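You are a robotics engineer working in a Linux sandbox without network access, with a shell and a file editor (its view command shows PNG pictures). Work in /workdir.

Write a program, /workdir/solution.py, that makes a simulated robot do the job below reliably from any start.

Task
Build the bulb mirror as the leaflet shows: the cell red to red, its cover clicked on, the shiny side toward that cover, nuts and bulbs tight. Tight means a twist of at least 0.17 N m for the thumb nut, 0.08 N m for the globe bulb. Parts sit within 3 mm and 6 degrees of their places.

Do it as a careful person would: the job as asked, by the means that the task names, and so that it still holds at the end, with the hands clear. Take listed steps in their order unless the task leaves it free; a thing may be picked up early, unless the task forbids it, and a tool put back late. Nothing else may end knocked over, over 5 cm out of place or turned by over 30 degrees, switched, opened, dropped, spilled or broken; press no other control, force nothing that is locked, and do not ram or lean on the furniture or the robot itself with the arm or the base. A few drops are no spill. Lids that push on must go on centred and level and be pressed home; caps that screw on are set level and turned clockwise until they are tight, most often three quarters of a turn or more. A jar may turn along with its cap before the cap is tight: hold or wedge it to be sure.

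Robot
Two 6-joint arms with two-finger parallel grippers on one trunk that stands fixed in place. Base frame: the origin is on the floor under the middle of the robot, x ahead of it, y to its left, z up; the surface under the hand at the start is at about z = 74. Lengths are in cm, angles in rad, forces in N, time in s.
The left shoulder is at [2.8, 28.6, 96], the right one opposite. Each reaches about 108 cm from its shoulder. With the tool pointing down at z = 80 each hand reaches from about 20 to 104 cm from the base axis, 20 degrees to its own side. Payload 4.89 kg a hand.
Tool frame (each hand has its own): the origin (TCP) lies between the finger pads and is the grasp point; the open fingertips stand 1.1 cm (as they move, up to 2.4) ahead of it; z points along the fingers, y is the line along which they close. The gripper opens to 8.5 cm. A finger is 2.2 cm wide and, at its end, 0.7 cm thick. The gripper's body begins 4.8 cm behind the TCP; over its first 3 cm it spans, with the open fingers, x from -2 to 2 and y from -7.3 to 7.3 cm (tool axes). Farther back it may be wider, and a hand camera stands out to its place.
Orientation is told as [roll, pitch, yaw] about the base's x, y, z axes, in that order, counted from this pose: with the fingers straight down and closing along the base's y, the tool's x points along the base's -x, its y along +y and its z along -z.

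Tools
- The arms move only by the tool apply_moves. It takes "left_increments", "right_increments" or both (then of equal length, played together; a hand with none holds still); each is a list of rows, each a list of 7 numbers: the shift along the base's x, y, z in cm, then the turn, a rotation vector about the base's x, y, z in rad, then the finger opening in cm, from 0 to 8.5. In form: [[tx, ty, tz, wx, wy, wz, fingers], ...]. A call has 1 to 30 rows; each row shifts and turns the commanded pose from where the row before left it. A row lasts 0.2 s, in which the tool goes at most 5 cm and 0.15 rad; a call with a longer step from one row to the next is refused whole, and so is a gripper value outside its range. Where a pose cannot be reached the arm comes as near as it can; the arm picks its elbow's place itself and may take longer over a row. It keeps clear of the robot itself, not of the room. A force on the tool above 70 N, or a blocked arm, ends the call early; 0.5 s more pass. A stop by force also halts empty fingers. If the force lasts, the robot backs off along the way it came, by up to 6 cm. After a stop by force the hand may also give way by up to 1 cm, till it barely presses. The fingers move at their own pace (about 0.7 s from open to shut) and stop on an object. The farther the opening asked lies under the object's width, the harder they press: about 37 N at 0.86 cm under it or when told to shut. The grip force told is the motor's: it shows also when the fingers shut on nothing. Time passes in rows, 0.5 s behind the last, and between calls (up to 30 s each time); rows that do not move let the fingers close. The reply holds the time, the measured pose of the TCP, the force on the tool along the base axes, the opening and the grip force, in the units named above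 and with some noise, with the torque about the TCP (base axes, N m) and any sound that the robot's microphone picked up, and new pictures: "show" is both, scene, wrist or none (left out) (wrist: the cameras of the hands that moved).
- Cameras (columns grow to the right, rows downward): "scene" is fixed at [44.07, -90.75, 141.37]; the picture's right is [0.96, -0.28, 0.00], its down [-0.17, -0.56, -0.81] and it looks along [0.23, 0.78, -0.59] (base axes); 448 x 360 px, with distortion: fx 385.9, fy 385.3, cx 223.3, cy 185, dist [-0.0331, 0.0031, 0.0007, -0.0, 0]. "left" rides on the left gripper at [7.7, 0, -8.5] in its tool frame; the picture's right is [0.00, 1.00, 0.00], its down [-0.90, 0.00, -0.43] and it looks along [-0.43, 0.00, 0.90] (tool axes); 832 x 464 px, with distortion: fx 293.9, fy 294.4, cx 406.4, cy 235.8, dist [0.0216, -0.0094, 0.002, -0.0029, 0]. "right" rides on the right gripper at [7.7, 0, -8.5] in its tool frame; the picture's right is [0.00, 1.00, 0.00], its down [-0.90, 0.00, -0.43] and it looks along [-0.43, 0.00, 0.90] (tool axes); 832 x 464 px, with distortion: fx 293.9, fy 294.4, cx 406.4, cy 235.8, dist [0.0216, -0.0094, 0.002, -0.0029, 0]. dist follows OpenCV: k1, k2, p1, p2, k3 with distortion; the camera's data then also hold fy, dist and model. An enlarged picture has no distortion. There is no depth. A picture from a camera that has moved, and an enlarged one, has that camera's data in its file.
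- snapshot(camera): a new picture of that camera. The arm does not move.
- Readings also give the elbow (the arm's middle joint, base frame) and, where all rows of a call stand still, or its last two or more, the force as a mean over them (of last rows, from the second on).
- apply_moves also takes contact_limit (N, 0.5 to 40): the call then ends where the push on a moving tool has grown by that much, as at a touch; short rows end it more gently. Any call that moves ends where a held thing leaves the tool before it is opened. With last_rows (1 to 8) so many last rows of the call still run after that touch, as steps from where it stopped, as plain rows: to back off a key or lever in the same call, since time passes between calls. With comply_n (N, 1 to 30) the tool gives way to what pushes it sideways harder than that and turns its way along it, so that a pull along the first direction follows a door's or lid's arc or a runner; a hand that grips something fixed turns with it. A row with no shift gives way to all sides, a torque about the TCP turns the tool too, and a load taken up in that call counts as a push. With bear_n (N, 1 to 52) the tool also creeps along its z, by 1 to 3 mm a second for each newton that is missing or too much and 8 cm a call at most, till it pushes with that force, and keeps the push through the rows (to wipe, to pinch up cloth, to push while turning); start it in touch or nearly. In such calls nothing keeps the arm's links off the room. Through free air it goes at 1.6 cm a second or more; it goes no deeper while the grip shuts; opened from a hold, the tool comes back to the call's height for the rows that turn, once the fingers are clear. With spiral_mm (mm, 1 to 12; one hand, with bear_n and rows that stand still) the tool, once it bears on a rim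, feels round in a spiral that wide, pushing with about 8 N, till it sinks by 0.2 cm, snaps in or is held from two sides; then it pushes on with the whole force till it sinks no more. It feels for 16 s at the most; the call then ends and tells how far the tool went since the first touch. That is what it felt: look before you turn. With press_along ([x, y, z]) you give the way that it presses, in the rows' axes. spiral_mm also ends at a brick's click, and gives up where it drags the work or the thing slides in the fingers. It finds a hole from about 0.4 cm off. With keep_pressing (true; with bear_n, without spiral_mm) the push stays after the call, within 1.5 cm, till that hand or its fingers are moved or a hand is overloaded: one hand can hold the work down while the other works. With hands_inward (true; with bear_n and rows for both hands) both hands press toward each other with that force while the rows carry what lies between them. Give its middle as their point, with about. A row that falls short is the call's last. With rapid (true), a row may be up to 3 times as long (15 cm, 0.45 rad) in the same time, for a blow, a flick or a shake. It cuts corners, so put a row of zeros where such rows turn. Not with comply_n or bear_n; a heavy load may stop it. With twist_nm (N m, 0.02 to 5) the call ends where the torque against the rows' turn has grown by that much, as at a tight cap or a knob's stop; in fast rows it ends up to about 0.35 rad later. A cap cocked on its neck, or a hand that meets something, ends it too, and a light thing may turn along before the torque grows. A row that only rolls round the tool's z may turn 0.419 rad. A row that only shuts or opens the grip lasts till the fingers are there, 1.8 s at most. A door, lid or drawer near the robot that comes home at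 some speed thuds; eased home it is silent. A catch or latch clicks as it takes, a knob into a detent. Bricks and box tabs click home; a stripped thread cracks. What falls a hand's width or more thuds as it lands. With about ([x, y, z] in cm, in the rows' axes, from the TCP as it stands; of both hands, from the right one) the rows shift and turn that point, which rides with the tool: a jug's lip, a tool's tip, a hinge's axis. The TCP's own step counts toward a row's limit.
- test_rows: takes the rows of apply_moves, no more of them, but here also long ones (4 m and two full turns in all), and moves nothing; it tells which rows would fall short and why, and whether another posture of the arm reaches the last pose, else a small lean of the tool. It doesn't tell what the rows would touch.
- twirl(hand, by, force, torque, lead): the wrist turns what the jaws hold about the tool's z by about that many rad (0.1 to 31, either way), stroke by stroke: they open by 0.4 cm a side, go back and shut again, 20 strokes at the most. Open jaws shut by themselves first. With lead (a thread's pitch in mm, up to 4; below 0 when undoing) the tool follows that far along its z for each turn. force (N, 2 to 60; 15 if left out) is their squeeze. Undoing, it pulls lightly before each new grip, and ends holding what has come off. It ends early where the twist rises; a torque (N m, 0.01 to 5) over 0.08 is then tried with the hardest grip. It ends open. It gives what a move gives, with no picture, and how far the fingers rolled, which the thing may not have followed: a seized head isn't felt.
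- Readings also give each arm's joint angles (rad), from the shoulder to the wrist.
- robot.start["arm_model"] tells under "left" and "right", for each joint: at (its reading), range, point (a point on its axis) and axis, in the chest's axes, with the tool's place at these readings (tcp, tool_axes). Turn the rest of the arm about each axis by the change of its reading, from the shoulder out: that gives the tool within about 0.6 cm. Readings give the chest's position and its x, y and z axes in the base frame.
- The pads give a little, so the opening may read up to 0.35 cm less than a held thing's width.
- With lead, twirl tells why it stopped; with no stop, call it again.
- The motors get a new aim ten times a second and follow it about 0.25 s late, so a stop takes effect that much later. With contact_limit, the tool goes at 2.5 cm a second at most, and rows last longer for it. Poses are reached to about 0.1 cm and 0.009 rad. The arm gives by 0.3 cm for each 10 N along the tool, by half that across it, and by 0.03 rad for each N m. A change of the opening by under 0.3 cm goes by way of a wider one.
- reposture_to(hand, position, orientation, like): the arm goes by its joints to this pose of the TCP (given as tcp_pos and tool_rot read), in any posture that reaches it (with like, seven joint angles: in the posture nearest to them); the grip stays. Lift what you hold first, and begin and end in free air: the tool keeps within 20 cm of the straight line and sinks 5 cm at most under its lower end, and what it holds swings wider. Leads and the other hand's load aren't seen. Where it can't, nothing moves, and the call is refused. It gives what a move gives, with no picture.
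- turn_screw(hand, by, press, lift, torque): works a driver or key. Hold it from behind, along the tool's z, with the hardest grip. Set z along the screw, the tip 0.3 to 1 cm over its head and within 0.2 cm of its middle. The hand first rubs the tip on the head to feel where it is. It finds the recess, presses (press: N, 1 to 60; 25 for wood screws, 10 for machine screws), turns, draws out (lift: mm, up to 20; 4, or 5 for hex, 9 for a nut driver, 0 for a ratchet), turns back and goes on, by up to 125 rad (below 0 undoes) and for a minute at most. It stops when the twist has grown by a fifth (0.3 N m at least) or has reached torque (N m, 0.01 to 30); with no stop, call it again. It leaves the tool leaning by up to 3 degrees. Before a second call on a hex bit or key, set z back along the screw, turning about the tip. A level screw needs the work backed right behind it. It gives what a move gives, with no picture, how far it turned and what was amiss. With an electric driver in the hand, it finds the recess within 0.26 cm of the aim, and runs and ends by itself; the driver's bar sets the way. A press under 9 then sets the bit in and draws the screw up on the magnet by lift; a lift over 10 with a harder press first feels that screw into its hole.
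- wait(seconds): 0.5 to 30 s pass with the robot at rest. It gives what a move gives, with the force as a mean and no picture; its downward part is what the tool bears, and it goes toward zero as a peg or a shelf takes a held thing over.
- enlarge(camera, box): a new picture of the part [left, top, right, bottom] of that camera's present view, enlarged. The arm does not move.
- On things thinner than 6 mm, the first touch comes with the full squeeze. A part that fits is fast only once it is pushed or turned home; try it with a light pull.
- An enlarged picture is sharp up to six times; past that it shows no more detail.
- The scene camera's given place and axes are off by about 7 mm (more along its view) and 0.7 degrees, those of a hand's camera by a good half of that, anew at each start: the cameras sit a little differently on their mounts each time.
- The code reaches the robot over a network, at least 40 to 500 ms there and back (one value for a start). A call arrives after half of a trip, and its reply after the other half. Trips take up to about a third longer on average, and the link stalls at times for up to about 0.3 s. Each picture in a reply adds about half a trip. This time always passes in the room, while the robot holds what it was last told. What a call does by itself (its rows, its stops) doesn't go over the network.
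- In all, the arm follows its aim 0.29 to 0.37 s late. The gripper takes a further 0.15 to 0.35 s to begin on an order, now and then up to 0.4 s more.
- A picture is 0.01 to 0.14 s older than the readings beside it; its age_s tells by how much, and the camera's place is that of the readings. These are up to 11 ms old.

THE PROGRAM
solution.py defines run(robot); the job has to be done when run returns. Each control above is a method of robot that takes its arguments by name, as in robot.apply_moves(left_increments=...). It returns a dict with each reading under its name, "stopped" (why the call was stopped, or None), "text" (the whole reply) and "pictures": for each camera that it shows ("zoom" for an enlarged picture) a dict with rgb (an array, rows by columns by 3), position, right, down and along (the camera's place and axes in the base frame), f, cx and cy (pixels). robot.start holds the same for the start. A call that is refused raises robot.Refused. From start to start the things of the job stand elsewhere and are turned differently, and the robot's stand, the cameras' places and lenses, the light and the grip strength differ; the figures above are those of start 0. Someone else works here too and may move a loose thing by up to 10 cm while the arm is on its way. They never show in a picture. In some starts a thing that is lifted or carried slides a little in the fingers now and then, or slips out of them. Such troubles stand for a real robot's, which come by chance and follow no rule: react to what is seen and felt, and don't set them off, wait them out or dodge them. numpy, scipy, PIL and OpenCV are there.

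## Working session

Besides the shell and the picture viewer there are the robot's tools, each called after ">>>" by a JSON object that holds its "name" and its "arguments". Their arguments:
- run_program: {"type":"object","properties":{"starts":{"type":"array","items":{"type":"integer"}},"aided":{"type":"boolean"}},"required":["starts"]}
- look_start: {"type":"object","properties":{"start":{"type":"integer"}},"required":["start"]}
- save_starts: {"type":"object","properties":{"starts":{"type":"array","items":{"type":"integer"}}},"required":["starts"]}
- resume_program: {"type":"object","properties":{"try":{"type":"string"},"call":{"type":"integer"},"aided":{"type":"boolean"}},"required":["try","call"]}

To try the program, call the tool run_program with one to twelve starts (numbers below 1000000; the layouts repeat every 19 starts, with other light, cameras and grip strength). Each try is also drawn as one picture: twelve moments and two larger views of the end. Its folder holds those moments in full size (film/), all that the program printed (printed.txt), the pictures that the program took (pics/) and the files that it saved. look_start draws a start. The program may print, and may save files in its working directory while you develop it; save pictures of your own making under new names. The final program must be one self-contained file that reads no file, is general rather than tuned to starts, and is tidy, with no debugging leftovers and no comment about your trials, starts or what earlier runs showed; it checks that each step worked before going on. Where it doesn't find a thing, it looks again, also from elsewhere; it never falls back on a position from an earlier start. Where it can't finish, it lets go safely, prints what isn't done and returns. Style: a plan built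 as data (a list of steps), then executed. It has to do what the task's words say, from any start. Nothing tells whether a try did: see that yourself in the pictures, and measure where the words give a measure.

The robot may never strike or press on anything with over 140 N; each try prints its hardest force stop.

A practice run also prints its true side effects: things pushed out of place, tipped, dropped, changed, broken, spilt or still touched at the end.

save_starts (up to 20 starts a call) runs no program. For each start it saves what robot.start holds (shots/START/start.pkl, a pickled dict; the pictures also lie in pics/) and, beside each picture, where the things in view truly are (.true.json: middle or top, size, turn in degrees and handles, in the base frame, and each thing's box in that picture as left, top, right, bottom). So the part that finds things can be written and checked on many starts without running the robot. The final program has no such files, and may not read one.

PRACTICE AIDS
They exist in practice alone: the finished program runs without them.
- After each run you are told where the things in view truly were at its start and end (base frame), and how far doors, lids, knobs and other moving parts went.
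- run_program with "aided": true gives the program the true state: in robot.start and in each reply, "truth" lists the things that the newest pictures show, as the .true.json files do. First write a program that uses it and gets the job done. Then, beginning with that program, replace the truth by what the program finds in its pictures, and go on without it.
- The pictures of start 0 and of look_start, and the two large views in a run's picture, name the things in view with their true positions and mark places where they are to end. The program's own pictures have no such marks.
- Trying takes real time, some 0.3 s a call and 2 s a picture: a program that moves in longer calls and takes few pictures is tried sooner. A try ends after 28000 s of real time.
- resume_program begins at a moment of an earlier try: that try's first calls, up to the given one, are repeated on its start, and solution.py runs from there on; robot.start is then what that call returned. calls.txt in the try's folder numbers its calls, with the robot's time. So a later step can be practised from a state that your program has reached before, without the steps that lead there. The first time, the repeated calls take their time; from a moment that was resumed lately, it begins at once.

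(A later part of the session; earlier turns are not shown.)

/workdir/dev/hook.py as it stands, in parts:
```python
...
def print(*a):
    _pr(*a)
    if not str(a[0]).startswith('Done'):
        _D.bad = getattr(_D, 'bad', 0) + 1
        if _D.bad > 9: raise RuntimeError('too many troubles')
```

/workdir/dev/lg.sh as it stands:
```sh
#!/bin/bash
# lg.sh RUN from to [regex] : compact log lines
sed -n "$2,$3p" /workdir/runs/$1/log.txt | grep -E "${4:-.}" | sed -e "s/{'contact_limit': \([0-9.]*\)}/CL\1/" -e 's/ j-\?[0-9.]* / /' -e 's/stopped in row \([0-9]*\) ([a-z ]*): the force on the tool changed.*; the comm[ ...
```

```bash
cd /workdir; cat > dev/tight.sh <<'EOF'
#!/bin/bash
awk '/tighten>regrip>pinch|regrip>pinch>grip/{match($0,/w[0-9.]+\/[0-9.]+/); g=substr($0,RSTART,RLENGTH)} /run_down>roll/{if($0~/STOP/) printf "\n[run_down stop %s]", $1} /screw>tighten  *$/{match($0,/w[0-9.]+/); w=substr($0,RSTART+1,RLENGTH-1)} /tighten>regrip>roll/{printf "\n  "} /TIGHT/{printf "%d%s ", $5*100, ($6=="n1"?"":"*" substr($6,2)); if($7=="True") printf "OK(%s,%s)", $3,g} /### Done/{if(NR>380) printf " %s", $0}' /workdir/runs/$1/log.txt; echo
EOF
chmod +x dev/tight.sh; for s in 23 20 24 22; do echo == $s; dev/tight.sh 016_start$s; done
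```

```text
== 23

[run_down stop 316]
  4 5 16 9 8 1 3 17 20 7*2 13*2 12*2 12*2 15*2 17*2 13*2 10*2 15*2 16 6*2 4 7 3 16 12*4 13*3 13*4 14*3 11*2 14*2 15*2 15*2 14 12 10 5 -5 7 11*4 12*4 12*2 12*3 13*3 8 9*2 
  8 4 -1 14 8*5 12*5 14*5 12*3 11*3 13*2 13*2 13 16 8 9 0 2 9 9*6 13*3 12*4 12*3 14*3 15*2 18*2 11*2 13 13 8 7 6 -5 6*5 11*4 11*3 11*2 11*2 15*2 16 11 13 8 4 0 16*2 13*6 OK(0.205,w2.6/20.2) ### Done: the first nut.
[run_down stop 585]
  7 12 13 10 18 20 12*2 12*2 14*2 16*2 12*2 20 10*2 19 16 11 12 5 4 -2 10*3 8*3 8*4 9*3 14*3 9*3 12*2 16 15 15 5 7 1 -1 7*3 13*4 12*3 17*2 11*2 13*2 10*2 16 11 8 6 3 -6 11*5 
  10*2 13*2 15 15 10 9 7 3 -3 15*2 16*5 13*4 14*3 12*3 12*2 13*2 14 16 13 12 12 7 1 -4 11*4 12*4 11*3 13*4 11*3 16 14*2 11 11 2 2 -7 9*3 8*5 14*4 11*4 10*3 16*2 7*2 9*2 15 14 9 7 7 1 -6 
  12*4 12*2 10*3 14*2 16*2 16 2*2 10 9 -3 -7 20*6 OK(0.205,w2.38/20.7) ### Done: the second nut.
[run_down stop 865]
  9 11 10*3 12*2 18*6 OK(0.150,w2.76/20.5) ### Done: the middle bulb.
[run_down stop 945]
  10*2 12*2 7*2 9*5 14*6 OK(0.150,w2.77/20.2) ### Done: the second bulb.
[run_down stop 1022]
  11*3 8*2 10 11*2 20*6 OK(0.150,w2.77/20.5) ### Done: the third bulb.
== 20
 ### Done: the light bar.
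[run_down stop 354]
  6 12 13 17 16 11 6 0 5 18 20 10*2 10*2 14*3 15*3 14*4 12*5 16*6 20 19*4 13*4 13*5 12*3 13*2 10*2 16 15 10 6 -2 14*4 14*6 OK(0.205,w2.58/30.6) ### Done: the first nut.
[run_down stop 510]
  7 12 12 18 9*2 4*3 10*3 15*4 16*5 12*6 18*6 10*4 13*5 13*4 21*3 16*3 20 6*2 17 8 3 -10 14*6 17*6 OK(0.205,w2.39/30.0) ### Done: the second nut.
[run_down stop 642]
  11 10*2 12*3 11*4 10*4 12*6 OK(0.150,w2.78/14.2) ### Done: the middle bulb.
[run_down stop 722]
  8 10 12*2 8*5 10*4 9*2 9*6 OK(0.150,w2.76/14.0) ### Done: the second bulb.
[run_down stop 804]
  7*2 12*2 11*2 10 12*3 13*6 OK(0.150,w2.74/14.0) ### Done: the third bulb.
== 24
 ### Done: the light bar.
[run_down stop 356]
  6 12 15 14 19 17 12*2 12*2 11*4 10*4 14*5 13*5 15*3 13*5 16*3 18*2 17*3 16 19 14 12 3 2 0 12*6 OK(0.205,w2.39/28.3) ### Done: the first nut.
[run_down stop 496]
  11 12 12 15 14 11 11 6 -2 13 15 10*2 9*2 8*3 15*4 13*5 15*4 13*4 16*4 18*3 11*4 11*3 12*2 16 16 10 2 -1 9 14*6 14*6 OK(0.205,w2.6/28.8) ### Done: the second nut.
[run_down stop 627]
  11 11 11 12*4 10*4 10*3 12*6 OK(0.150,w2.76/14.0) ### Done: the middle bulb.
[run_down stop 712]
  9 8 12*2 13*2 6*2 13*2 10*6 16*6 OK(0.150,w2.76/13.3) ### Done: the second bulb.
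[run_down stop 798]
  11 10*3 13*2 11*4 11*4 12*6 OK(0.150,w2.74/13.6) ### Done: the third bulb.
== 22
 ### Done: the light bar.
[run_down stop 337]
  3 10 7 13 16 10 18 18 10*2 12*2 12*3 13*4 13*4 14*5 14*6 13*6 14*6 OK(0.240,w2.52/40.6)
[run_down stop 419]
  21*6 OK(0.240,w2.41/41.0) ### Done: the first nut.
[run_down stop 518]
  8 11 9 17 20 15*2 6*2 9*4 12*5 14*6 18*6 OK(0.240,w2.46/40.8) ### Done: the second nut.
[run_down stop 670]
  10 10 13*2 12*4 10*4 23*6 OK(0.150,w2.73/21.7) ### Done: the middle bulb.
[run_down stop 759]
  9 11*2 10*3 12*4 11*4 24*6 OK(0.150,w2.75/18.7) ### Done: the second bulb.
```

```bash
cd /workdir; cat > dev/traw.py <<'EOF'
import re,sys
run,a,b=sys.argv[1],int(sys.argv[2]),int(sys.argv[3]); o=''
for l in open(f'/workdir/runs/{run}/log.txt'):
    m=re.match(r'(\d+) t(\d+) (\w) (\d+)r .*M\[(.*?)\] w([\d.]+)/([\d.]+) j(\S+) (\S+)',l)
    if m and a<=int(m[1])<=b:
        mz=float(m[5].split(',')[2])
        if m[4]!='0': o+=f'\n{m[1]} {m[3]} {m[4]}r j{m[8]} w{m[6]}/{m[7]} {m[9].split(">")[-1]}:'
        o+=f' {mz*100:.0f}'
print(o)
EOF
python dev/traw.py 016_start22 337 390;  python dev/traw.py 016_start22 419 431;  python dev/traw.py 016_start23 316 400; grep -n "twisted_by" runs/016_start23/log.txt | head -3 | cut -c1-200
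```

```text
337 r 30r j1.168 w2.36/16.6 roll: -3
338 r 3r j1.166 w3.23/0.0 grip: -1
339 r 11r j-2.887 w3.23/0.0 roll: -3
341 r 2r j-2.885 w3.23/0.1 regrip: 1
342 r 3r j-2.883 w2.52/40.6 grip: -2
343 r 1r j-2.779 w2.43/40.8 tighten: 3
344 r 1r j-2.667 w2.43/40.5 tighten: 10
345 r 1r j-2.621 w2.43/40.5 tighten: 7
346 r 1r j-2.513 w2.41/40.5 tighten: 13
347 r 1r j-2.466 w2.41/40.7 tighten: 16
348 r 1r j-2.414 w2.41/41.0 tighten: 10
349 r 1r j-2.363 w2.41/40.8 tighten: 18
350 r 1r j-2.314 w2.41/40.5 tighten: 18
351 r 1r j-2.265 w2.41/40.5 tighten: 25 10
353 r 1r j-2.215 w2.41/40.5 tighten: 28 12
355 r 1r j-2.168 w2.41/40.4 tighten: 33 15 12
358 r 1r j-2.121 w2.41/41.3 tighten: 39 19 13 13
362 r 1r j-2.068 w2.41/40.8 tighten: 39 17 17 13
366 r 1r j-2.021 w2.41/40.9 tighten: 35 28 21 16 14
371 r 1r j-1.97 w2.44/40.7 tighten: 49 30 13 15 14 14
377 r 1r j-1.92 w2.44/40.9 tighten: 50 28 17 17 8 13
383 r 1r j-1.874 w2.44/40.5 tighten: 52 38 24 22 17 14
389 r 3r j-1.857 w3.21/0.0 grip: -3
390 r 7r j-1.857 w3.21/0.1 screw: 0

419 l 30r j2.869 w2.46/15.8 roll: 2
420 l 3r j2.871 w3.26/0.1 grip: -1
421 l 2r j2.878 w3.26/0.2 roll: -1
423 l 2r j2.875 w3.26/0.0 regrip: 0
424 l 2r j2.876 w3.26/0.0 regrip: -1
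425 l 3r j2.878 w2.41/41.0 grip: 4
426 l 1r j2.794 w2.44/41.1 tighten: 63 2 0 -1 -2 -5

316 r 30r j1.478 w2.4/13.3 roll: -7
317 r 3r j1.473 w3.25/0.0 grip: -1
318 r 12r j-2.883 w3.25/0.1 roll: -1
320 r 2r j-2.88 w3.25/0.0 regrip: -1
321 r 3r j-2.88 w2.6/20.8 grip: 2
322 r 1r j-2.773 w2.6/20.8 tighten: 4
323 r 1r j-2.663 w2.6/20.9 tighten: 5
324 r 1r j-2.559 w2.6/21.0 tighten: 16
325 r 1r j-2.505 w2.6/20.8 tighten: 9
326 r 1r j-2.396 w2.56/20.9 tighten: 8
327 r 1r j-2.283 w2.52/21.0 tighten: 1
328 r 1r j-2.173 w2.43/21.0 tighten: 3
329 r 1r j-2.068 w2.39/20.7 tighten: 17
330 r 1r j-2.021 w2.39/21.0 tighten: 20
331 r 1r j-1.97 w2.39/20.4 tighten: 21 7
333 r 1r j-1.866 w2.43/20.7 tighten: 31 13
335 r 1r j-1.817 w2.43/20.8 tighten: 32 12
337 r 1r j-1.765 w2.47/20.6 tighten: 28 12
339 r 1r j-1.716 w2.47/21.3 tighten: 29 15
341 r 1r j-1.665 w2.51/20.1 tighten: 25 17
343 r 1r j-1.613 w2.55/20.8 tighten: 23 13
345 r 1r j-1.559 w2.55/20.0 tighten: 24 10
347 r 1r j-1.511 w2.59/20.7 tighten: 22 15
349 r 1r j-1.459 w2.59/21.3 tighten: 16
350 r 1r j-1.405 w2.59/20.6 tighten: 17 6
352 r 1r j-1.297 w2.56/20.9 tighten: 4
353 r 1r j-1.185 w2.52/20.9 tighten: 7
354 r 1r j-1.134 w2.48/20.9 tighten: 3
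355 r 1r j-1.028 w2.38/20.1 tighten: 16
356 r 1r j-0.986 w2.44/21.2 tighten: 31 17 15 12
360 r 1r j-0.934 w2.44/20.6 tighten: 27 17 13
363 r 1r j-0.883 w2.49/20.9 tighten: 29 15 15 13
367 r 1r j-0.833 w2.51/20.7 tighten: 27 11 14
370 r 1r j-0.782 w2.56/20.4 tighten: 21 11
372 r 1r j-0.731 w2.56/20.4 tighten: 23 14
374 r 1r j-0.679 w2.6/20.6 tighten: 19 15
376 r 1r j-0.634 w2.6/21.2 tighten: 19 15
378 r 1r j-0.583 w2.6/20.8 tighten: 14
379 r 1r j-0.529 w2.6/20.9 tighten: 12
380 r 1r j-0.476 w2.55/20.6 tighten: 10
381 r 1r j-0.429 w2.55/20.8 tighten: 5
382 r 1r j-0.316 w2.52/20.3 tighten: -5
383 r 1r j-0.208 w2.4/20.9 tighten: 7
384 r 1r j-0.169 w2.4/20.8 tighten: 26 17 19 11
388 r 1r j-0.117 w2.43/21.0 tighten: 30 21 9 12
392 r 1r j-0.068 w2.49/20.7 tighten: 25 12
394 r 1r j-0.017 w2.53/20.8 tighten: 23 16 12
397 r 1r j0.033 w2.53/20.9 tighten: 23 15 13
400 r 1r j0.086 w2.56/20.7 tighten: 8
476:332 t818 r 0r {'seconds': 0.5} [62.75, -8.2, 91.73] e0.00/0.008 F[0.6, -0.5, 0.8] M[-0.01, 0.01, 0.07] w2.39/20.7 j-1.967 screw>tighten>twisted_by  
479:334 t821 r 0r {'seconds': 0.5} [62.75, -8.19, 91.73] e0.01/0.011 F[0.3, 0.9, -0.4] M[-0.03, -0.02, 0.13] w2.43/20.3 j-1.859 screw>tighten>twisted_by  
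482:336 t824 r 0r {'seconds': 0.5} [62.75, -8.19, 91.73] e0.00/0.012 F[0.0, -0.2, 0.2] M[0.02, 0.11, 0.12] w2.43/20.9 j-1.81 screw>tighten>twisted_by  
```

```bash
cd /workdir; awk '$1>=383 && $1<=389 || $1>=424 && $1<=433' runs/016_start22/log.txt | cut -c1-170; grep -h "TIGHT" runs/012_start2/log.txt | head -40 | cut -c13-70 | paste - - ; grep -c crack runs/016*/log.txt; grep -ho "[a-z]*$" runs/016*/log.txt | sort | uniq -c | sort -rn | head -20
```

```text
383 t720 r 1r  [53.69, 0.08, 91.74] e0.04/0.028 F[-0.2, -1.4, -0.9] M[0.01, 0.04, 0.52] w2.44/40.5 j-1.874 screw>tighten  
384 t721 r 0r {'seconds': 0.5} [53.69, 0.08, 91.74] e0.02/0.021 F[0.0, 0.2, -1.8] M[-0.02, 0.03, 0.38] w2.44/40.3 j-1.868 screw>tighten>twisted_by  
385 t722 r 0r {'seconds': 0.5} [53.69, 0.08, 91.74] e0.02/0.018 F[-0.2, 0.1, -1.9] M[-0.02, -0.01, 0.24] w2.44/40.8 j-1.864 screw>tighten>twisted_by  
386 t723 r 0r {'seconds': 0.5} [53.69, 0.08, 91.74] e0.02/0.017 F[-0.1, -0.3, -2.0] M[-0.12, 0.09, 0.22] w2.44/40.5 j-1.864 screw>tighten>twisted_by  
387 t724 r 0r {'seconds': 0.5} [53.69, 0.08, 91.74] e0.02/0.017 F[-0.1, 0.6, -2.4] M[-0.12, 0.05, 0.17] w2.44/40.9 j-1.862 screw>tighten>twisted_by  
388 t725 r 0r {'seconds': 0.5} [53.69, 0.08, 91.75] e0.03/0.015 F[0.5, -0.1, -1.8] M[0.03, -0.04, 0.14] w2.44/40.7 j-1.862 screw>tighten>twisted_by  
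389 t727 r 3r  [53.71, 0.08, 91.84] e0.11/0.007 F[0.4, 0.2, 0.0] M[0.01, 0.02, -0.03] w3.21/0.0 j-1.857 screw>grip  
424 t793 l 2r  [53.95, 0.46, 91.69] e0.13/0.003 F[-0.1, 0.9, 0.3] M[-0.03, 0.02, -0.01] w3.26/0.0 j2.876 screw>tighten>regrip  
425 t795 l 3r  [53.87, 0.39, 91.71] e0.11/0.004 F[-1.7, -1.8, 0.9] M[-0.06, 0.03, 0.04] w2.41/41.0 j2.878 regrip>pinch>grip  
426 t796 l 1r  [53.87, 0.42, 91.71] e0.03/0.023 F[-1.5, -3.3, -0.4] M[0.04, -0.09, 0.63] w2.44/41.1 j2.794 screw>tighten  
427 t797 r 0r {'seconds': 0.5} [48.08, -41.91, 108.13] e0.01/0.017 F[1.1, 0.2, -0.8] M[0.0, 0.0, 0.02] w8.52/0.1 j-1.285 screw>tighten>twisted_by  
428 t798 r 0r {'seconds': 0.5} [48.08, -41.91, 108.13] e0.01/0.017 F[0.2, 0.2, -0.6] M[-0.02, 0.01, 0.0] w8.52/0.1 j-1.285 screw>tighten>twisted_by  
429 t799 r 0r {'seconds': 0.5} [48.08, -41.91, 108.13] e0.01/0.017 F[-0.7, 0.8, -0.2] M[-0.04, 0.02, -0.01] w8.52/0.0 j-1.285 screw>tighten>twisted_by  
430 t800 r 0r {'seconds': 0.5} [48.08, -41.91, 108.13] e0.01/0.017 F[0.2, -0.3, -0.1] M[0.0, -0.01, -0.02] w8.52/0.0 j-1.285 screw>tighten>twisted_by  
431 t801 r 0r {'seconds': 0.5} [48.08, -41.91, 108.13] e0.01/0.017 F[-0.6, -0.5, -0.7] M[0.04, 0.02, -0.05] w8.52/0.0 j-1.285 screw>tighten>twisted_by  
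432 t803 l 3r  [53.93, 0.5, 91.71] e0.08/0.006 F[-0.5, -0.9, 1.0] M[0.02, 0.01, 0.0] w3.26/0.1 j2.77 screw>grip  
433 t805 l 7r  [53.76, 0.52, 96.66] e0.16/0.006 F[-0.6, 0.6, 0.1] M[-0.01, -0.01, -0.02] w3.26/0.1 j2.772 screw  
runs/016_start20/log.txt:0
runs/016_start22/log.txt:0
runs/016_start23/log.txt:0
runs/016_start24/log.txt:0
    719 look
    513 fit
    390 alse
     64 glance
     20 rue
     12 one
      8 snap
      8 s
      2 run
      2 persist
      1 troubles
      1 thud
      1 print
      1 perform
      1 mount
      1 in
      1 fetch
      1 bulb
```

```bash
cd /workdir; dev/lg.sh 016_start22 545 575 | grep -v "enlarge\|snapshot"; echo; dev/lg.sh 016_start22 769 872 | grep -v "enlarge\|snapshot\|align\|overview"
```

```text
387 t724 r 0r {'seconds': 0.5} [53.69,0.08,91.74] e0.02/0.017 F[-0.1,0.6,-2.4] M[-0.12,0.05,0.17] w2.44/40.9 screw>tighten>twisted_by  
388 t725 r 0r {'seconds': 0.5} [53.69,0.08,91.75] e0.03/0.015 F[0.5,-0.1,-1.8] M[0.03,-0.04,0.14] w2.44/40.7 screw>tighten>twisted_by  
  TIGHT want 0.240 last 0.14 n6 True
389 t727 r 3r  [53.71,0.08,91.84] e0.11/0.007 F[0.4,0.2,0.0] M[0.01,0.02,-0.03] w3.21/0.0 screw>grip  
390 t729 r 7r  [53.67,0.07,96.82] e0.04/0.007 F[-0.2,0.8,-0.3] M[-0.02,0.03,0.0] w3.21/0.1 screw  
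  FIT78 foot 2v e0.76(267) c0.74 moved 0.10/0.8 at [55.85 -9.83 82.11] yaw 90.6 tilt 0.1 TRUE d[-0.05  0.03  0.09] yaw 91.0 tilt 0 measure_seated>follow_foot>fit
  FIT79 nut 2v e0.95(52) c0.28 moved 0.12/1.6 at [53.64  0.1  89.55] yaw 0.7 tilt 1.6 TRUE d[-0.04 -0.    0.05] yaw 3.0 tilt 0 screw>measure_seated>fit
  FIT80 foot 3v e0.78(313) c0.81 moved 0.08/0.1 at [55.86 -9.81 82.07] yaw 90.7 tilt 0.1 TRUE d[-0.06  0.01  0.13] yaw 91.0 tilt 0 measure_seated>follow_foot>fit
  FIT81 nut 3v e0.95(52) c0.28 moved 0.13/1.6 at [53.64  0.11 89.55] yaw 0.7 tilt 1.6 TRUE d[-0.04 -0.01  0.05] yaw 3.0 tilt 0 screw>measure_seated>fit
### At the first nut: the nut is not to be seen in its seat.
394 t738 r 12r  [47.96,-41.95,107.99] e0.06/0.013 F[0.6,-0.2,-0.7] M[0.04,0.0,-0.01] w3.21/0.2 park>leave>follow  
395 t741 l 12r  [52.09,8.36,101.15] e0.25/0.007 F[-0.7,0.7,0.2] M[0.03,0.02,-0.01] w8.52/0.1 vantage>travel>follow  
  FIT82 nut 1v e0.91(50) c0.72 moved 0.28/1.1 at [53.68 -0.08 89.46] yaw 0.7 tilt 1.1 TRUE d[-0.08  0.18  0.14] yaw 3.0 tilt 0 inspect>best_reading>fit
  FIT83 nut 3v e0.73(103) c0.85 moved 0.12/0.3 at [53.67  0.01 89.54] yaw 0.7 tilt 1.2 TRUE d[-0.07  0.09  0.06] yaw 3.0 tilt 0 inspect>refine>fit
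  GRASP84 nut left cost 0.56 hold0 open 4.0 lean 0.02/0.00
397 t749 l 15r  [53.81,0.0,97.49] e0.24/0.008 F[0.2,0.3,0.4] M[-0.01,-0.01,0.0] w3.94/0.1 take_hold>travel>follow  
  FIT85 nut 2v e0.93(104) c0.88 moved 0.11/0.4 at [53.64  0.1  89.59] yaw 0.7 tilt 1.4 TRUE d[-0.04  0.    0.01] yaw 3.0 tilt 0 take_hold>refine>fit
399 t750 l 2r  [53.89,-0.07,96.38] e0.26/0.001 F[0.1,-0.3,-1.3] M[-0.03,0.01,-0.03] w3.94/0.1 push_down>take_hold  
400 t753 l 11r CL6 [53.59,0.11,91.61] e0.13/0.001 F[0.1,-0.4,-0.3] M[-0.02,0.02,0.0] w3.94/0.1 push_down>take_hold  
401 t755 l 3r  [53.61,0.14,91.63] e0.04/0.002 F[0.7,1.5,0.5] M[0.07,-0.03,0.05] w2.44/40.8 take_hold>pinch>grip  
402 t757 l 5r  [53.8,0.14,92.11] e0.24/0.009 F[1.0,-2.2,-9.7] M[0.11,-0.2,0.13] w2.44/41.0 push_down  
403 t758 l 7r CL5 [53.8,0.31,91.87] e0.30/0.008 F[0.5,4.2,-3.9] M[0.05,0.03,-0.03] w2.39/40.9 push_down STOP 5  the force on the tool c 
    part rel [10.16  1.94 15.13]
404 t760 l 3r  [53.81,0.26,91.86] e0.05/0.001 F[0.2,0.3,0.6] M[-0.03,-0.02,0.01] w3.23/0.0 release>let_go>grip  
405 t762 l 4r  [53.78,0.27,93.38] e0.03/0.009 F[0.3,-0.1,-0.5] M[0.01,0.01,0.01] w3.23/0.0 push_down>release  
406 t763 l 4r  [53.76,0.13,97.88] e0.14/0.009 F[0.5,0.4,-0.2] M[0.01,-0.03,0.0] w3.23/0.1 push_down>release  

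### Done: the second nut.
558 t1026 r 3r  [53.96,-19.57,96.75] e0.02/0.004 F[-0.4,0.2,0.0] M[0.03,-0.03,-0.01] w8.52/0.0 inspect>vantage>grip  
559 t1029 r 10r  [34.01,-21.1,89.68] e0.24/0.007 F[-0.5,-0.6,-0.9] M[-0.01,-0.02,-0.02] w8.52/0.1 vantage>travel>follow  
  FIT109 bulb 1v e0.94(62) c0.66 moved 0.04/4.3 at [ 31.62 -16.82  76.11] yaw 0.2 tilt 0.1 TRUE d[-0.02  0.02  0.09] yaw -176.0 tilt 0 inspect>best_reading>fit
  FIT110 bulb 9v e0.91(116) c0.84 moved 0.03/0.1 at [ 31.62 -16.84  76.13] yaw 0.2 tilt 0.1 TRUE d[-0.02  0.04  0.07] yaw -176.0 tilt 0 inspect>refine>fit
  GRASP111 bulb left cost 0.71 hold0 open 4.3 lean 0.00/0.00
561 t1039 r 14r  [48.21,-41.7,107.85] e0.40/0.003 F[0.8,0.0,0.2] M[-0.01,-0.01,0.0] w8.52/0.1 park>leave>follow  
562 t1044 l 21r  [31.58,-16.44,84.37] e0.40/0.006 F[-0.1,-0.3,-1.2] M[-0.01,-0.01,0.0] w4.28/0.1 take_hold>travel>follow  
  FIT112 bulb 2v e0.93(119) c0.82 moved 0.06/0.4 at [ 31.63 -16.88  76.18] yaw 0.2 tilt 0.3 TRUE d[-0.03  0.08  0.02] yaw -176.0 tilt 0 take_hold>refine>fit
564 t1046 l 2r  [31.61,-17.02,82.88] e0.14/0.004 F[-0.3,-1.0,0.2] M[0.03,0.03,-0.01] w4.28/0.1 fetch>take_hold  
565 t1049 l 11r CL6 [31.74,-17.24,78.35] e0.38/0.004 F[0.2,0.4,0.0] M[0.01,0.01,-0.01] w4.28/0.1 fetch>take_hold  
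566 t1050 l 3r  [31.74,-17.24,78.36] e0.07/0.004 F[0.2,0.0,0.5] M[0.01,0.01,-0.04] w2.76/18.6 take_hold>pinch>grip  
567 t1052 l 5r CL15 [31.73,-17.25,79.73] e0.13/0.004 F[0.2,-0.8,-0.6] M[-0.03,0.02,0.01] w2.76/18.6 fetch>lift  
568 t1053 l 3r  [31.66,-17.19,81.28] e0.08/0.004 F[0.9,-0.6,-0.4] M[0.02,0.02,0.0] w2.76/18.1 fetch>lift  
569 t1058 l 17r  [53.96,-9.33,97.59] e0.22/0.007 F[-0.6,-0.4,-0.2] M[-0.01,-0.03,-0.01] w2.76/19.0 insert>travel>follow  
572 t1060 l 1r  [53.95,-9.33,97.59] e0.01/0.007 F[-0.4,0.9,-0.8] M[-0.02,-0.01,-0.02] w2.76/18.8 insert>measure_load  
575 t1063 l 1r  [53.95,-9.33,97.59] e0.01/0.007 F[-0.8,0.3,-0.6] M[0.02,-0.02,0.01] w2.76/18.2 insert>measure_load  
  FIT113 foot 2v e0.82(513) c0.72 moved 0.04/0.1 at [55.92 -9.51 82.16] yaw 90.0 tilt 0.0 TRUE d[-0.02 -0.09  0.04] yaw 90.0 tilt 0 check_foot>follow_foot>fit
578 t1067 l 4r  [54.26,-10.0,97.54] e0.15/0.004 F[-0.1,0.4,0.6] M[0.0,0.01,0.02] w2.76/19.1 insert>travel>follow  
581 t1069 l 1r  [54.26,-10.0,97.54] e0.08/0.004 F[0.5,0.9,-0.4] M[0.01,0.0,0.0] w2.76/18.7 insert>measure_load  
  FIT114 foot 2v e0.81(520) c0.76 moved 0.01/0.0 at [55.92 -9.51 82.15] yaw 90.0 tilt 0.0 TRUE d[-0.02 -0.09  0.05] yaw 90.0 tilt 0 check_foot>follow_foot>fit
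  IN bulb at [53.87 -9.54 93.87] yaw 15.0 tilt 0.2 TRUE d[-0.17  0.24  0.33] yaw -161.0 tilt 11
587 t1077 l 7r CL5 [54.3,-9.85,94.63] e0.15/0.006 F[0.9,0.4,0.3] M[0.02,0.01,-0.03] w2.76/18.6 insert>feel_in  
    part rel [ 0.04  2.02 16.15]
  IN -> True rel [0.04 0.02 0.17]
588 t1078 l 7r CL5 [54.32,-9.85,94.54] e0.65/0.005 F[0.0,-0.6,0.1] M[-0.02,0.02,0.0] w2.76/18.5 insert>press_home STOP 4  the force on the tool c 
    part rel [ 0.04  2.   16.06]
589 t1080 l 3r  [54.32,-9.85,94.54] e0.00/0.000 F[-0.1,-0.3,-0.3] M[-0.02,0.02,0.0] w3.6/0.1 release>let_go>grip  thud
590 t1081 l 5r  [54.52,-10.02,95.9] e0.12/0.000 F[0.4,-0.3,0.2] M[0.03,-0.04,0.02] w3.6/0.1 insert>release  
591 t1083 l 4r  [55.02,-10.81,100.3] e0.18/0.000 F[-0.3,0.0,0.3] M[-0.03,0.02,-0.02] w3.6/0.2 insert>release  
  FIT115 foot 2v e0.85(424) c0.75 moved 0.05/0.1 at [55.9  -9.55 82.18] yaw 90.1 tilt 0.0 TRUE d[-0.   -0.05  0.02] yaw 90.0 tilt 0 measure_seated>follow_foot>fit
  FIT116 bulb 2v e0.47(57) c0.12 moved 0.31/2.8 at [54.04 -9.55 92.  ] yaw 15.1 tilt 2.8 TRUE d[  8.76 -10.05 -16.8 ] yaw 96.0 tilt 75 measure_seated>fit
  FIT117 foot 3v e0.88(621) c0.78 moved 0.03/0.1 at [55.9  -9.54 82.18] yaw 90.1 tilt 0.0 TRUE d[ 0.   -0.06  0.02] yaw 90.0 tilt 0 measure_seated>follow_foot>fit
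  FIT118 bulb 3v e0.52(78) c0.14 moved 0.07/0.4 at [53.96 -9.53 92.27] yaw 15.1 tilt 0.4 TRUE d[  8.84 -10.07 -17.07] yaw 96.0 tilt 75 measure_seated>fit
595 t1090 l 15r  [48.3,41.96,108.0] e0.30/0.005 F[-0.1,-0.4,-0.1] M[-0.01,-0.02,0.01] w3.6/0.1 park>leave>follow  
596 t1093 r 9r  [56.3,-13.57,105.68] e0.09/0.002 F[-0.2,-0.3,0.0] M[0.03,0.0,-0.01] w8.52/0.0 vantage>travel>follow  
### The bulb is not where it was.
  SURVEY119 13s
     leaflet at [80.66 -5.01 83.  ] yaw -91.6 tilt 30.0 TRUE d[-5.26  0.11  4.3 ] yaw -92.0 tilt 0
     frame tray at [49.16 22.13 75.75] yaw -97.2 tilt 0.0 TRUE d[ 0.04 -0.03 -0.05] yaw -97.0 tilt 0
     bulb tray at [ 48.44 -36.1   75.  ] yaw -89.3 tilt 0.0 TRUE d[0.06 0.1  0.  ] yaw -90.0 tilt 0
     foot at [55.91 -9.54 82.15] yaw 90.1 tilt 0.0 TRUE d[-0.01 -0.06  0.05] yaw 90.0 tilt 0
     cell at [58.31 -9.53 77.27] yaw -163.4 tilt 90.0 TRUE d[-0.01 -0.07  0.03] yaw 90.0 tilt 11
     cover at [58.31 -9.53 77.49] yaw 90.1 tilt 0.0 TRUE d[-0.01 -0.07  0.01] yaw -90.0 tilt 0
     post at [53.89  0.26 81.7 ] yaw -89.9 tilt 0.0 TRUE d[0.01 0.04 0.  ] yaw -89.0 tilt 0
     post at [ 53.93 -19.34  81.7 ] yaw 90.1 tilt 0.0 TRUE d[-0.03  0.04 -0.  ] yaw 88.0 tilt 0
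     panel at [53.91 -9.54 81.63] yaw 90.1 tilt 0.0 TRUE d[-0.01  0.04 -0.03] yaw 90.0 tilt 0
     light bar at [53.91 -9.54 88.8 ] yaw 90.1 tilt 0.0 TRUE d[ 0.09  0.04 -0.  ] yaw 90.0 tilt 0
     nut at [53.89  0.46 89.6 ] yaw 90.1 tilt 0.0 TRUE d[ 0.01 -0.06 -0.  ] yaw -1.0 tilt 0
     nut at [ 53.93 -19.54  89.6 ] yaw 90.1 tilt 0.0 TRUE d[-0.03 -0.06 -0.  ] yaw 174.0 tilt 0
     bulb at [ 64.12 -41.99  76.24] yaw -0.1 tilt 4.8 TRUE d[-0.02 -0.01 -0.04] yaw 110.0 tilt 0
     bulb at [ 78.07 -35.62  76.28] yaw 1.2 tilt 14.1 TRUE d[-0.07 -0.18 -0.08] yaw 173.0 tilt 0
     bulb at [ 63.39 -19.19  75.45] yaw 83.0 tilt 66.3 TRUE d[-0.59 -0.41 -0.25] yaw 96.0 tilt 75
615 t1156 r 29r  [62.06,-27.34,87.55] e0.56/0.005 F[0.3,-0.2,0.4] M[0.0,0.02,0.01] w8.52/0.2 vantage>travel>follow  
617 t1164 r 30r  [63.54,-18.14,93.53] e0.45/0.004 F[0.2,0.2,-0.2] M[-0.01,0.02,0.03] w8.52/0.2 vantage>travel>follow  
618 t1167 r 15r  [64.06,-14.66,88.66] e0.42/0.006 F[-0.1,-0.1,0.3] M[-0.02,-0.03,-0.04] w8.52/0.0 vantage>travel>follow  
  FIT120 bulb 2v e0.59(171) c0.74 moved 0.28/0.7 at [ 62.81 -19.58  75.24] yaw 45.0 tilt 74.4 TRUE d[-0.01 -0.02 -0.04] yaw 96.0 tilt 75 inspect>refine>fit
  GRASP121 bulb None
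### The bulb cannot go in as it lies; it is set down elsewhere first.
  GRASP122 bulb None
  GRASP123 bulb None
### At the middle bulb: the fingers cannot get at the bulb.
620 t1179 r 18r  [69.0,-42.04,89.61] e0.18/0.007 F[-0.7,-0.2,-0.5] M[0.04,-0.01,0.01] w8.52/0.0 vantage>travel>follow  
  FIT124 bulb 1v e0.94(62) c0.62 moved 0.06/4.9 at [ 64.08 -42.04  76.22] yaw 0.0 tilt 0.2 TRUE d[ 0.02  0.04 -0.02] yaw 110.0 tilt 0 inspect>best_reading>fit
  FIT125 bulb 9v e0.89(137) c0.88 moved 0.03/0.3 at [ 64.1  -42.04  76.24] yaw 0.0 tilt 0.2 TRUE d[ 0.    0.04 -0.04] yaw 110.0 tilt 0 inspect>refine>fit
```

```bash
cd /workdir; wc -l src/*.py; cat src/_head.py src/a_geometry.py src/c_kit.py
```

```text
    15 src/_head.py
    86 src/a_geometry.py
   318 src/b_models.py
   131 src/c_kit.py
   381 src/d_vision.py
   134 src/e_scene.py
   250 src/f_arms.py
   152 src/g_planning.py
   652 src/h_builder.py
  2119 total
"""Builds the bulb mirror: cell, cover, posts, panel, light bar, nuts and bulbs onto its foot.

Every part is described by a small solid model. The hand cameras are calibrated on the foot, parts are
found by colour and measured by fitting the models' edges, and each part is measured once more in the
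fingers, by both hands' cameras, before it is put in. Lengths are in cm, angles in rad.
"""
from dataclasses import dataclass, field
from functools import lru_cache
from itertools import product

import cv2
import numpy as np
from scipy.ndimage import gaussian_filter1d
from scipy.spatial.transform import Rotation

# ---------------------------------------------------------------- geometry
EX, EY, EZ = np.eye(3)
TABLE = 74.0
DOWN = np.diag([-1.0, 1.0, -1.0])


def norm(vectors):
    return np.linalg.norm(vectors, axis=-1)


def unit(vectors):
    vectors = np.asarray(vectors, float)
    return vectors / (norm(vectors)[..., None] + 1e-12)


def rot(vector):
    return Rotation.from_rotvec(vector).as_matrix()


def rotvec(matrix):
    return Rotation.from_matrix(matrix[..., :3, :3]).as_rotvec()


def frame(place=(0, 0, 0), axes=np.eye(3)):
    """A pose as a 4 x 4 matrix, or a stack of them."""
    pose = np.zeros(np.broadcast_shapes(np.shape(place)[:-1], np.shape(axes)[:-2]) + (4, 4))
    pose[..., :3, :3], pose[..., :3, 3], pose[..., 3, 3] = axes, place, 1
    return pose


def turned(axis, degrees):
    return frame(axes=rot(np.radians(degrees) * axis))


def inverse(pose):
    return np.linalg.inv(pose)


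def carry(pose, points):
    """Points given in a pose's frame (or in each of a stack of poses), in the outer frame."""
    points = np.asarray(points, float)
    origin = pose[..., :3, 3]
    return points @ np.swapaxes(pose[..., :3, :3], -1, -2) + (origin if points.ndim == 1 else origin[..., None, :])


def shifted(pose, step):
    return frame(pose[..., :3, 3] + step, pose[..., :3, :3])


def twist(change):
    return frame(change[:3], rot(change[3:6]))


def wrap(angle):
    return (angle + np.pi) % (2 * np.pi) - np.pi


def angle_between(a, b):
    return np.arccos(np.clip((unit(a) * unit(b)).sum(-1), -1, 1))


def lean(tool):
    """How far a tool (or each of a stack) points away from straight down."""
    return angle_between(tool[..., :3, 2], -EZ)


def gap(a, b):
    """Distance and angle between two poses."""
    return norm(a[:3, 3] - b[:3, 3]), norm(rotvec(b @ inverse(a)))


def between(a, b, count):
    """Poses on the straight way from a to b, without a."""
    share = np.arange(1, count + 1)[:, None] / count
    return frame(a[:3, 3] + share * (b[:3, 3] - a[:3, 3]), rot(share * rotvec(b @ inverse(a))) @ a[:3, :3])


def circle(count):
    angles = (np.arange(count) + 0.5) * 2 * np.pi / count
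    return np.stack([np.cos(angles), np.sin(angles), 0 * angles], 1)


def lattice(*axes):
    return np.array(list(product(*axes)), float)


# ---------------------------------------------------------------- the kit
UPRIGHT = np.eye(4)
HALF_TURN = (UPRIGHT, turned(EZ, 180))
QUARTERS = tuple(turned(EZ, angle) for angle in (0, 90, 180, 270))
ANY_SPIN = tuple(turned(EZ, angle) for angle in range(0, 360, 15))


def about(point, turn):
    return frame(point) @ turn @ frame(-np.asarray(point, float))


@dataclass(frozen=True)
class Hold:
    """A way to pinch a part: where, across which of its axes, and how deep the tips may go past that point."""
    point: tuple
    across: int
    width: float
    depths: tuple
    cost: float = 0.0


@dataclass(frozen=True)
class Thread:
    """A thread: how far above its seat the part rests before it is turned, and the twist that makes it tight."""
    start: float
    pitch: float
    tight: float


@dataclass(frozen=True, eq=False)
class Kind:
    name: str
    model: Model
    rests: tuple = (UPRIGHT,)  # the ways in which it can lie, the usual ones first
    usual: int = 1
    alike: tuple = (UPRIGHT,)  # turns that leave it the same
    mistakable: tuple = (UPRIGHT,)  # turns that leave it looking nearly the same
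    overturned: tuple = ()  # more such turns, which only a fall brings about
    holds: tuple = ()
    force: float = np.inf  # how hard the fingers may press on it
    entry: float = 0.0  # the height above its seat at which it first meets its mate
    clicks: bool = False  # whether a catch holds it there
    thread: Thread = None


FOOT = Kind("foot", foot_model(), mistakable=HALF_TURN)
LEAFLET = Kind("leaflet", leaflet_model(), rests=(turned(EX, -30),))
BULB_TRAY = Kind("bulb tray", tray_model("cups"))
FRAME_TRAY = Kind("frame tray", tray_model("clips"))
CELL = Kind("cell", cell_model(), rests=(turned(EY, 90), UPRIGHT, turned(EY, 180)), alike=ANY_SPIN,
            holds=(Hold((0, 0, 0), 1, 1.8, (0.55, 0.35)), Hold((0, 0, 0.9), 1, 1.8, (0.55,), 0.6),
                   Hold((0, 0, -0.9), 1, 1.8, (0.55,), 0.6)), entry=1.4, clicks=True)
COVER = Kind("cover", cover_model(), rests=(UPRIGHT, turned(EX, 90), turned(EY, 90)), alike=HALF_TURN,
             overturned=(about((0, 0, 1.25), turned(EX, 180)),),
             holds=(Hold((0, 0, 1.7), 1, 3.3, (0.8, 0.4)), Hold((2.4, 0, 1.7), 1, 3.3, (0.8,), 0.8),
                    Hold((0, 0, 1.3), 0, 8.0, (0.7, 0.3), 1.0)), entry=1.7, clicks=True)
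POST = Kind("post", post_model(), rests=(UPRIGHT, turned(EX, 90), turned(EY, 90)),
            alike=(UPRIGHT, about((0, 0, 5.5), turned(EX, 180))),
            mistakable=tuple(about((0.2, 0, 0), turn) for turn in ANY_SPIN[::3]),
            holds=(Hold((0.1, 0, 9.0), 1, 2.0, (1.2, 0.6)), Hold((0.2, 0, 9.0), 0, 2.4, (1.2, 0.6), 0.5)),
            entry=14.1)
PANEL = Kind("panel", panel_model(), rests=(turned(EX, 90), turned(EX, -90)), usual=0,
             alike=(UPRIGHT, about((0, 0, 5.425), turned(EY, 180))), mistakable=HALF_TURN,
             holds=(Hold((0, 0, 9.0), 1, 0.5, (1.3, 0.5)), Hold((4, 0, 9.0), 1, 0.5, (1.3,), 0.8),
                    Hold((-4, 0, 9.0), 1, 0.5, (1.3,), 0.8)), entry=11.0)
BAR = Kind("light bar", bar_model(), rests=(UPRIGHT, turned(EX, 90), turned(EX, 180)), alike=HALF_TURN,
           holds=(Hold((0, 0, 0.9), 1, 3.0, (0.55, 0.2, -0.1)), Hold((2.6, 0, 0.9), 1, 3.0, (0.55, 0.2), 0.5),
                  Hold((5.2, 0, 0.9), 1, 3.0, (0.55,), 1.2)), entry=3.1)
NUT = Kind("nut", nut_model(), rests=(UPRIGHT, turned(EX, 90)), alike=ANY_SPIN,
           overturned=(about((0, 0, 0.7), turned(EX, 180)),),
           holds=(Hold((0, 0, 0.8), 1, 2.45, (0.45, 0.25)),), entry=0.7, thread=Thread(0.63, 0.1, 0.17))
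BULB = Kind("bulb", bulb_model(), rests=(UPRIGHT, turned(EY, 75)), usual=2, alike=ANY_SPIN,
            holds=(Hold(tuple(GLOBE), 1, 2.8, (1.0, 0.6)),), force=15, entry=0.42, thread=Thread(0.83, 0.25, 0.08))

PANEL_CLIPS = frame((0, 9.2, 0.5))


@dataclass(frozen=True, eq=False)
class Step:
    """One part, and its seat in the foot's frame: x toward the red plate, y from the cell toward the rods."""
    name: str
    kind: Kind
    seat: np.ndarray


PLAN = [
    Step("the cell, red end to the red plate", CELL, frame((0, -2.4, 3.27)) @ turned(EY, 90)),
    Step("the cover", COVER, frame((0, -2.4, 2.24))),
    Step("the first post, groove inward", POST, frame((10, 2, 2.2)) @ turned(EZ, 180)),
    Step("the second post, groove inward", POST, frame((-10, 2, 2.2))),
    Step("the panel, shiny side to the cover", PANEL, frame((0, 2, 2.2))),
    Step("the light bar", BAR, frame((0, 2, 13.2))),
    Step("the first nut", NUT, frame((10, 2, 14.97))),
    Step("the second nut", NUT, frame((-10, 2, 14.97))),
    Step("the middle bulb", BULB, frame((0, 2, 15.15))),
    Step("the second bulb", BULB, frame((5.2, 2, 15.15))),
    Step("the third bulb", BULB, frame((-5.2, 2, 15.15))),
]


@dataclass(eq=False)
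class Thing:
    kind: Kind
    pose: np.ndarray
    views: list = field(default_factory=list)  # pictures that show it where it is now
    awkward: int = 0  # how often the fingers found no way to it

    @property
    def middle(self):
        return carry(self.pose, self.kind.model.spots[:, :3].mean(0))

    def skin(self, spacing=0.7):
        return carry(self.pose, self.kind.model.skin(spacing))


def solids_of(things):
    return Solids((thing.kind.model, thing.pose) for thing in things)


def moved(things, change):
    return [Thing(thing.kind, change @ thing.pose) for thing in things]


def offset(kind, pose, place):
    """How far a part is from a place, in cm and rad, whichever way round it may equally sit."""
    if kind.alike is ANY_SPIN:
        return norm(pose[:3, 3] - place[:3, 3]), angle_between(pose[:3, 2], place[:3, 2])
    middle = frame(Thing(kind, UPRIGHT).middle)
    return min((gap(pose @ turn @ middle, place @ middle) for turn in kind.alike), key=lambda found: found[1])
```

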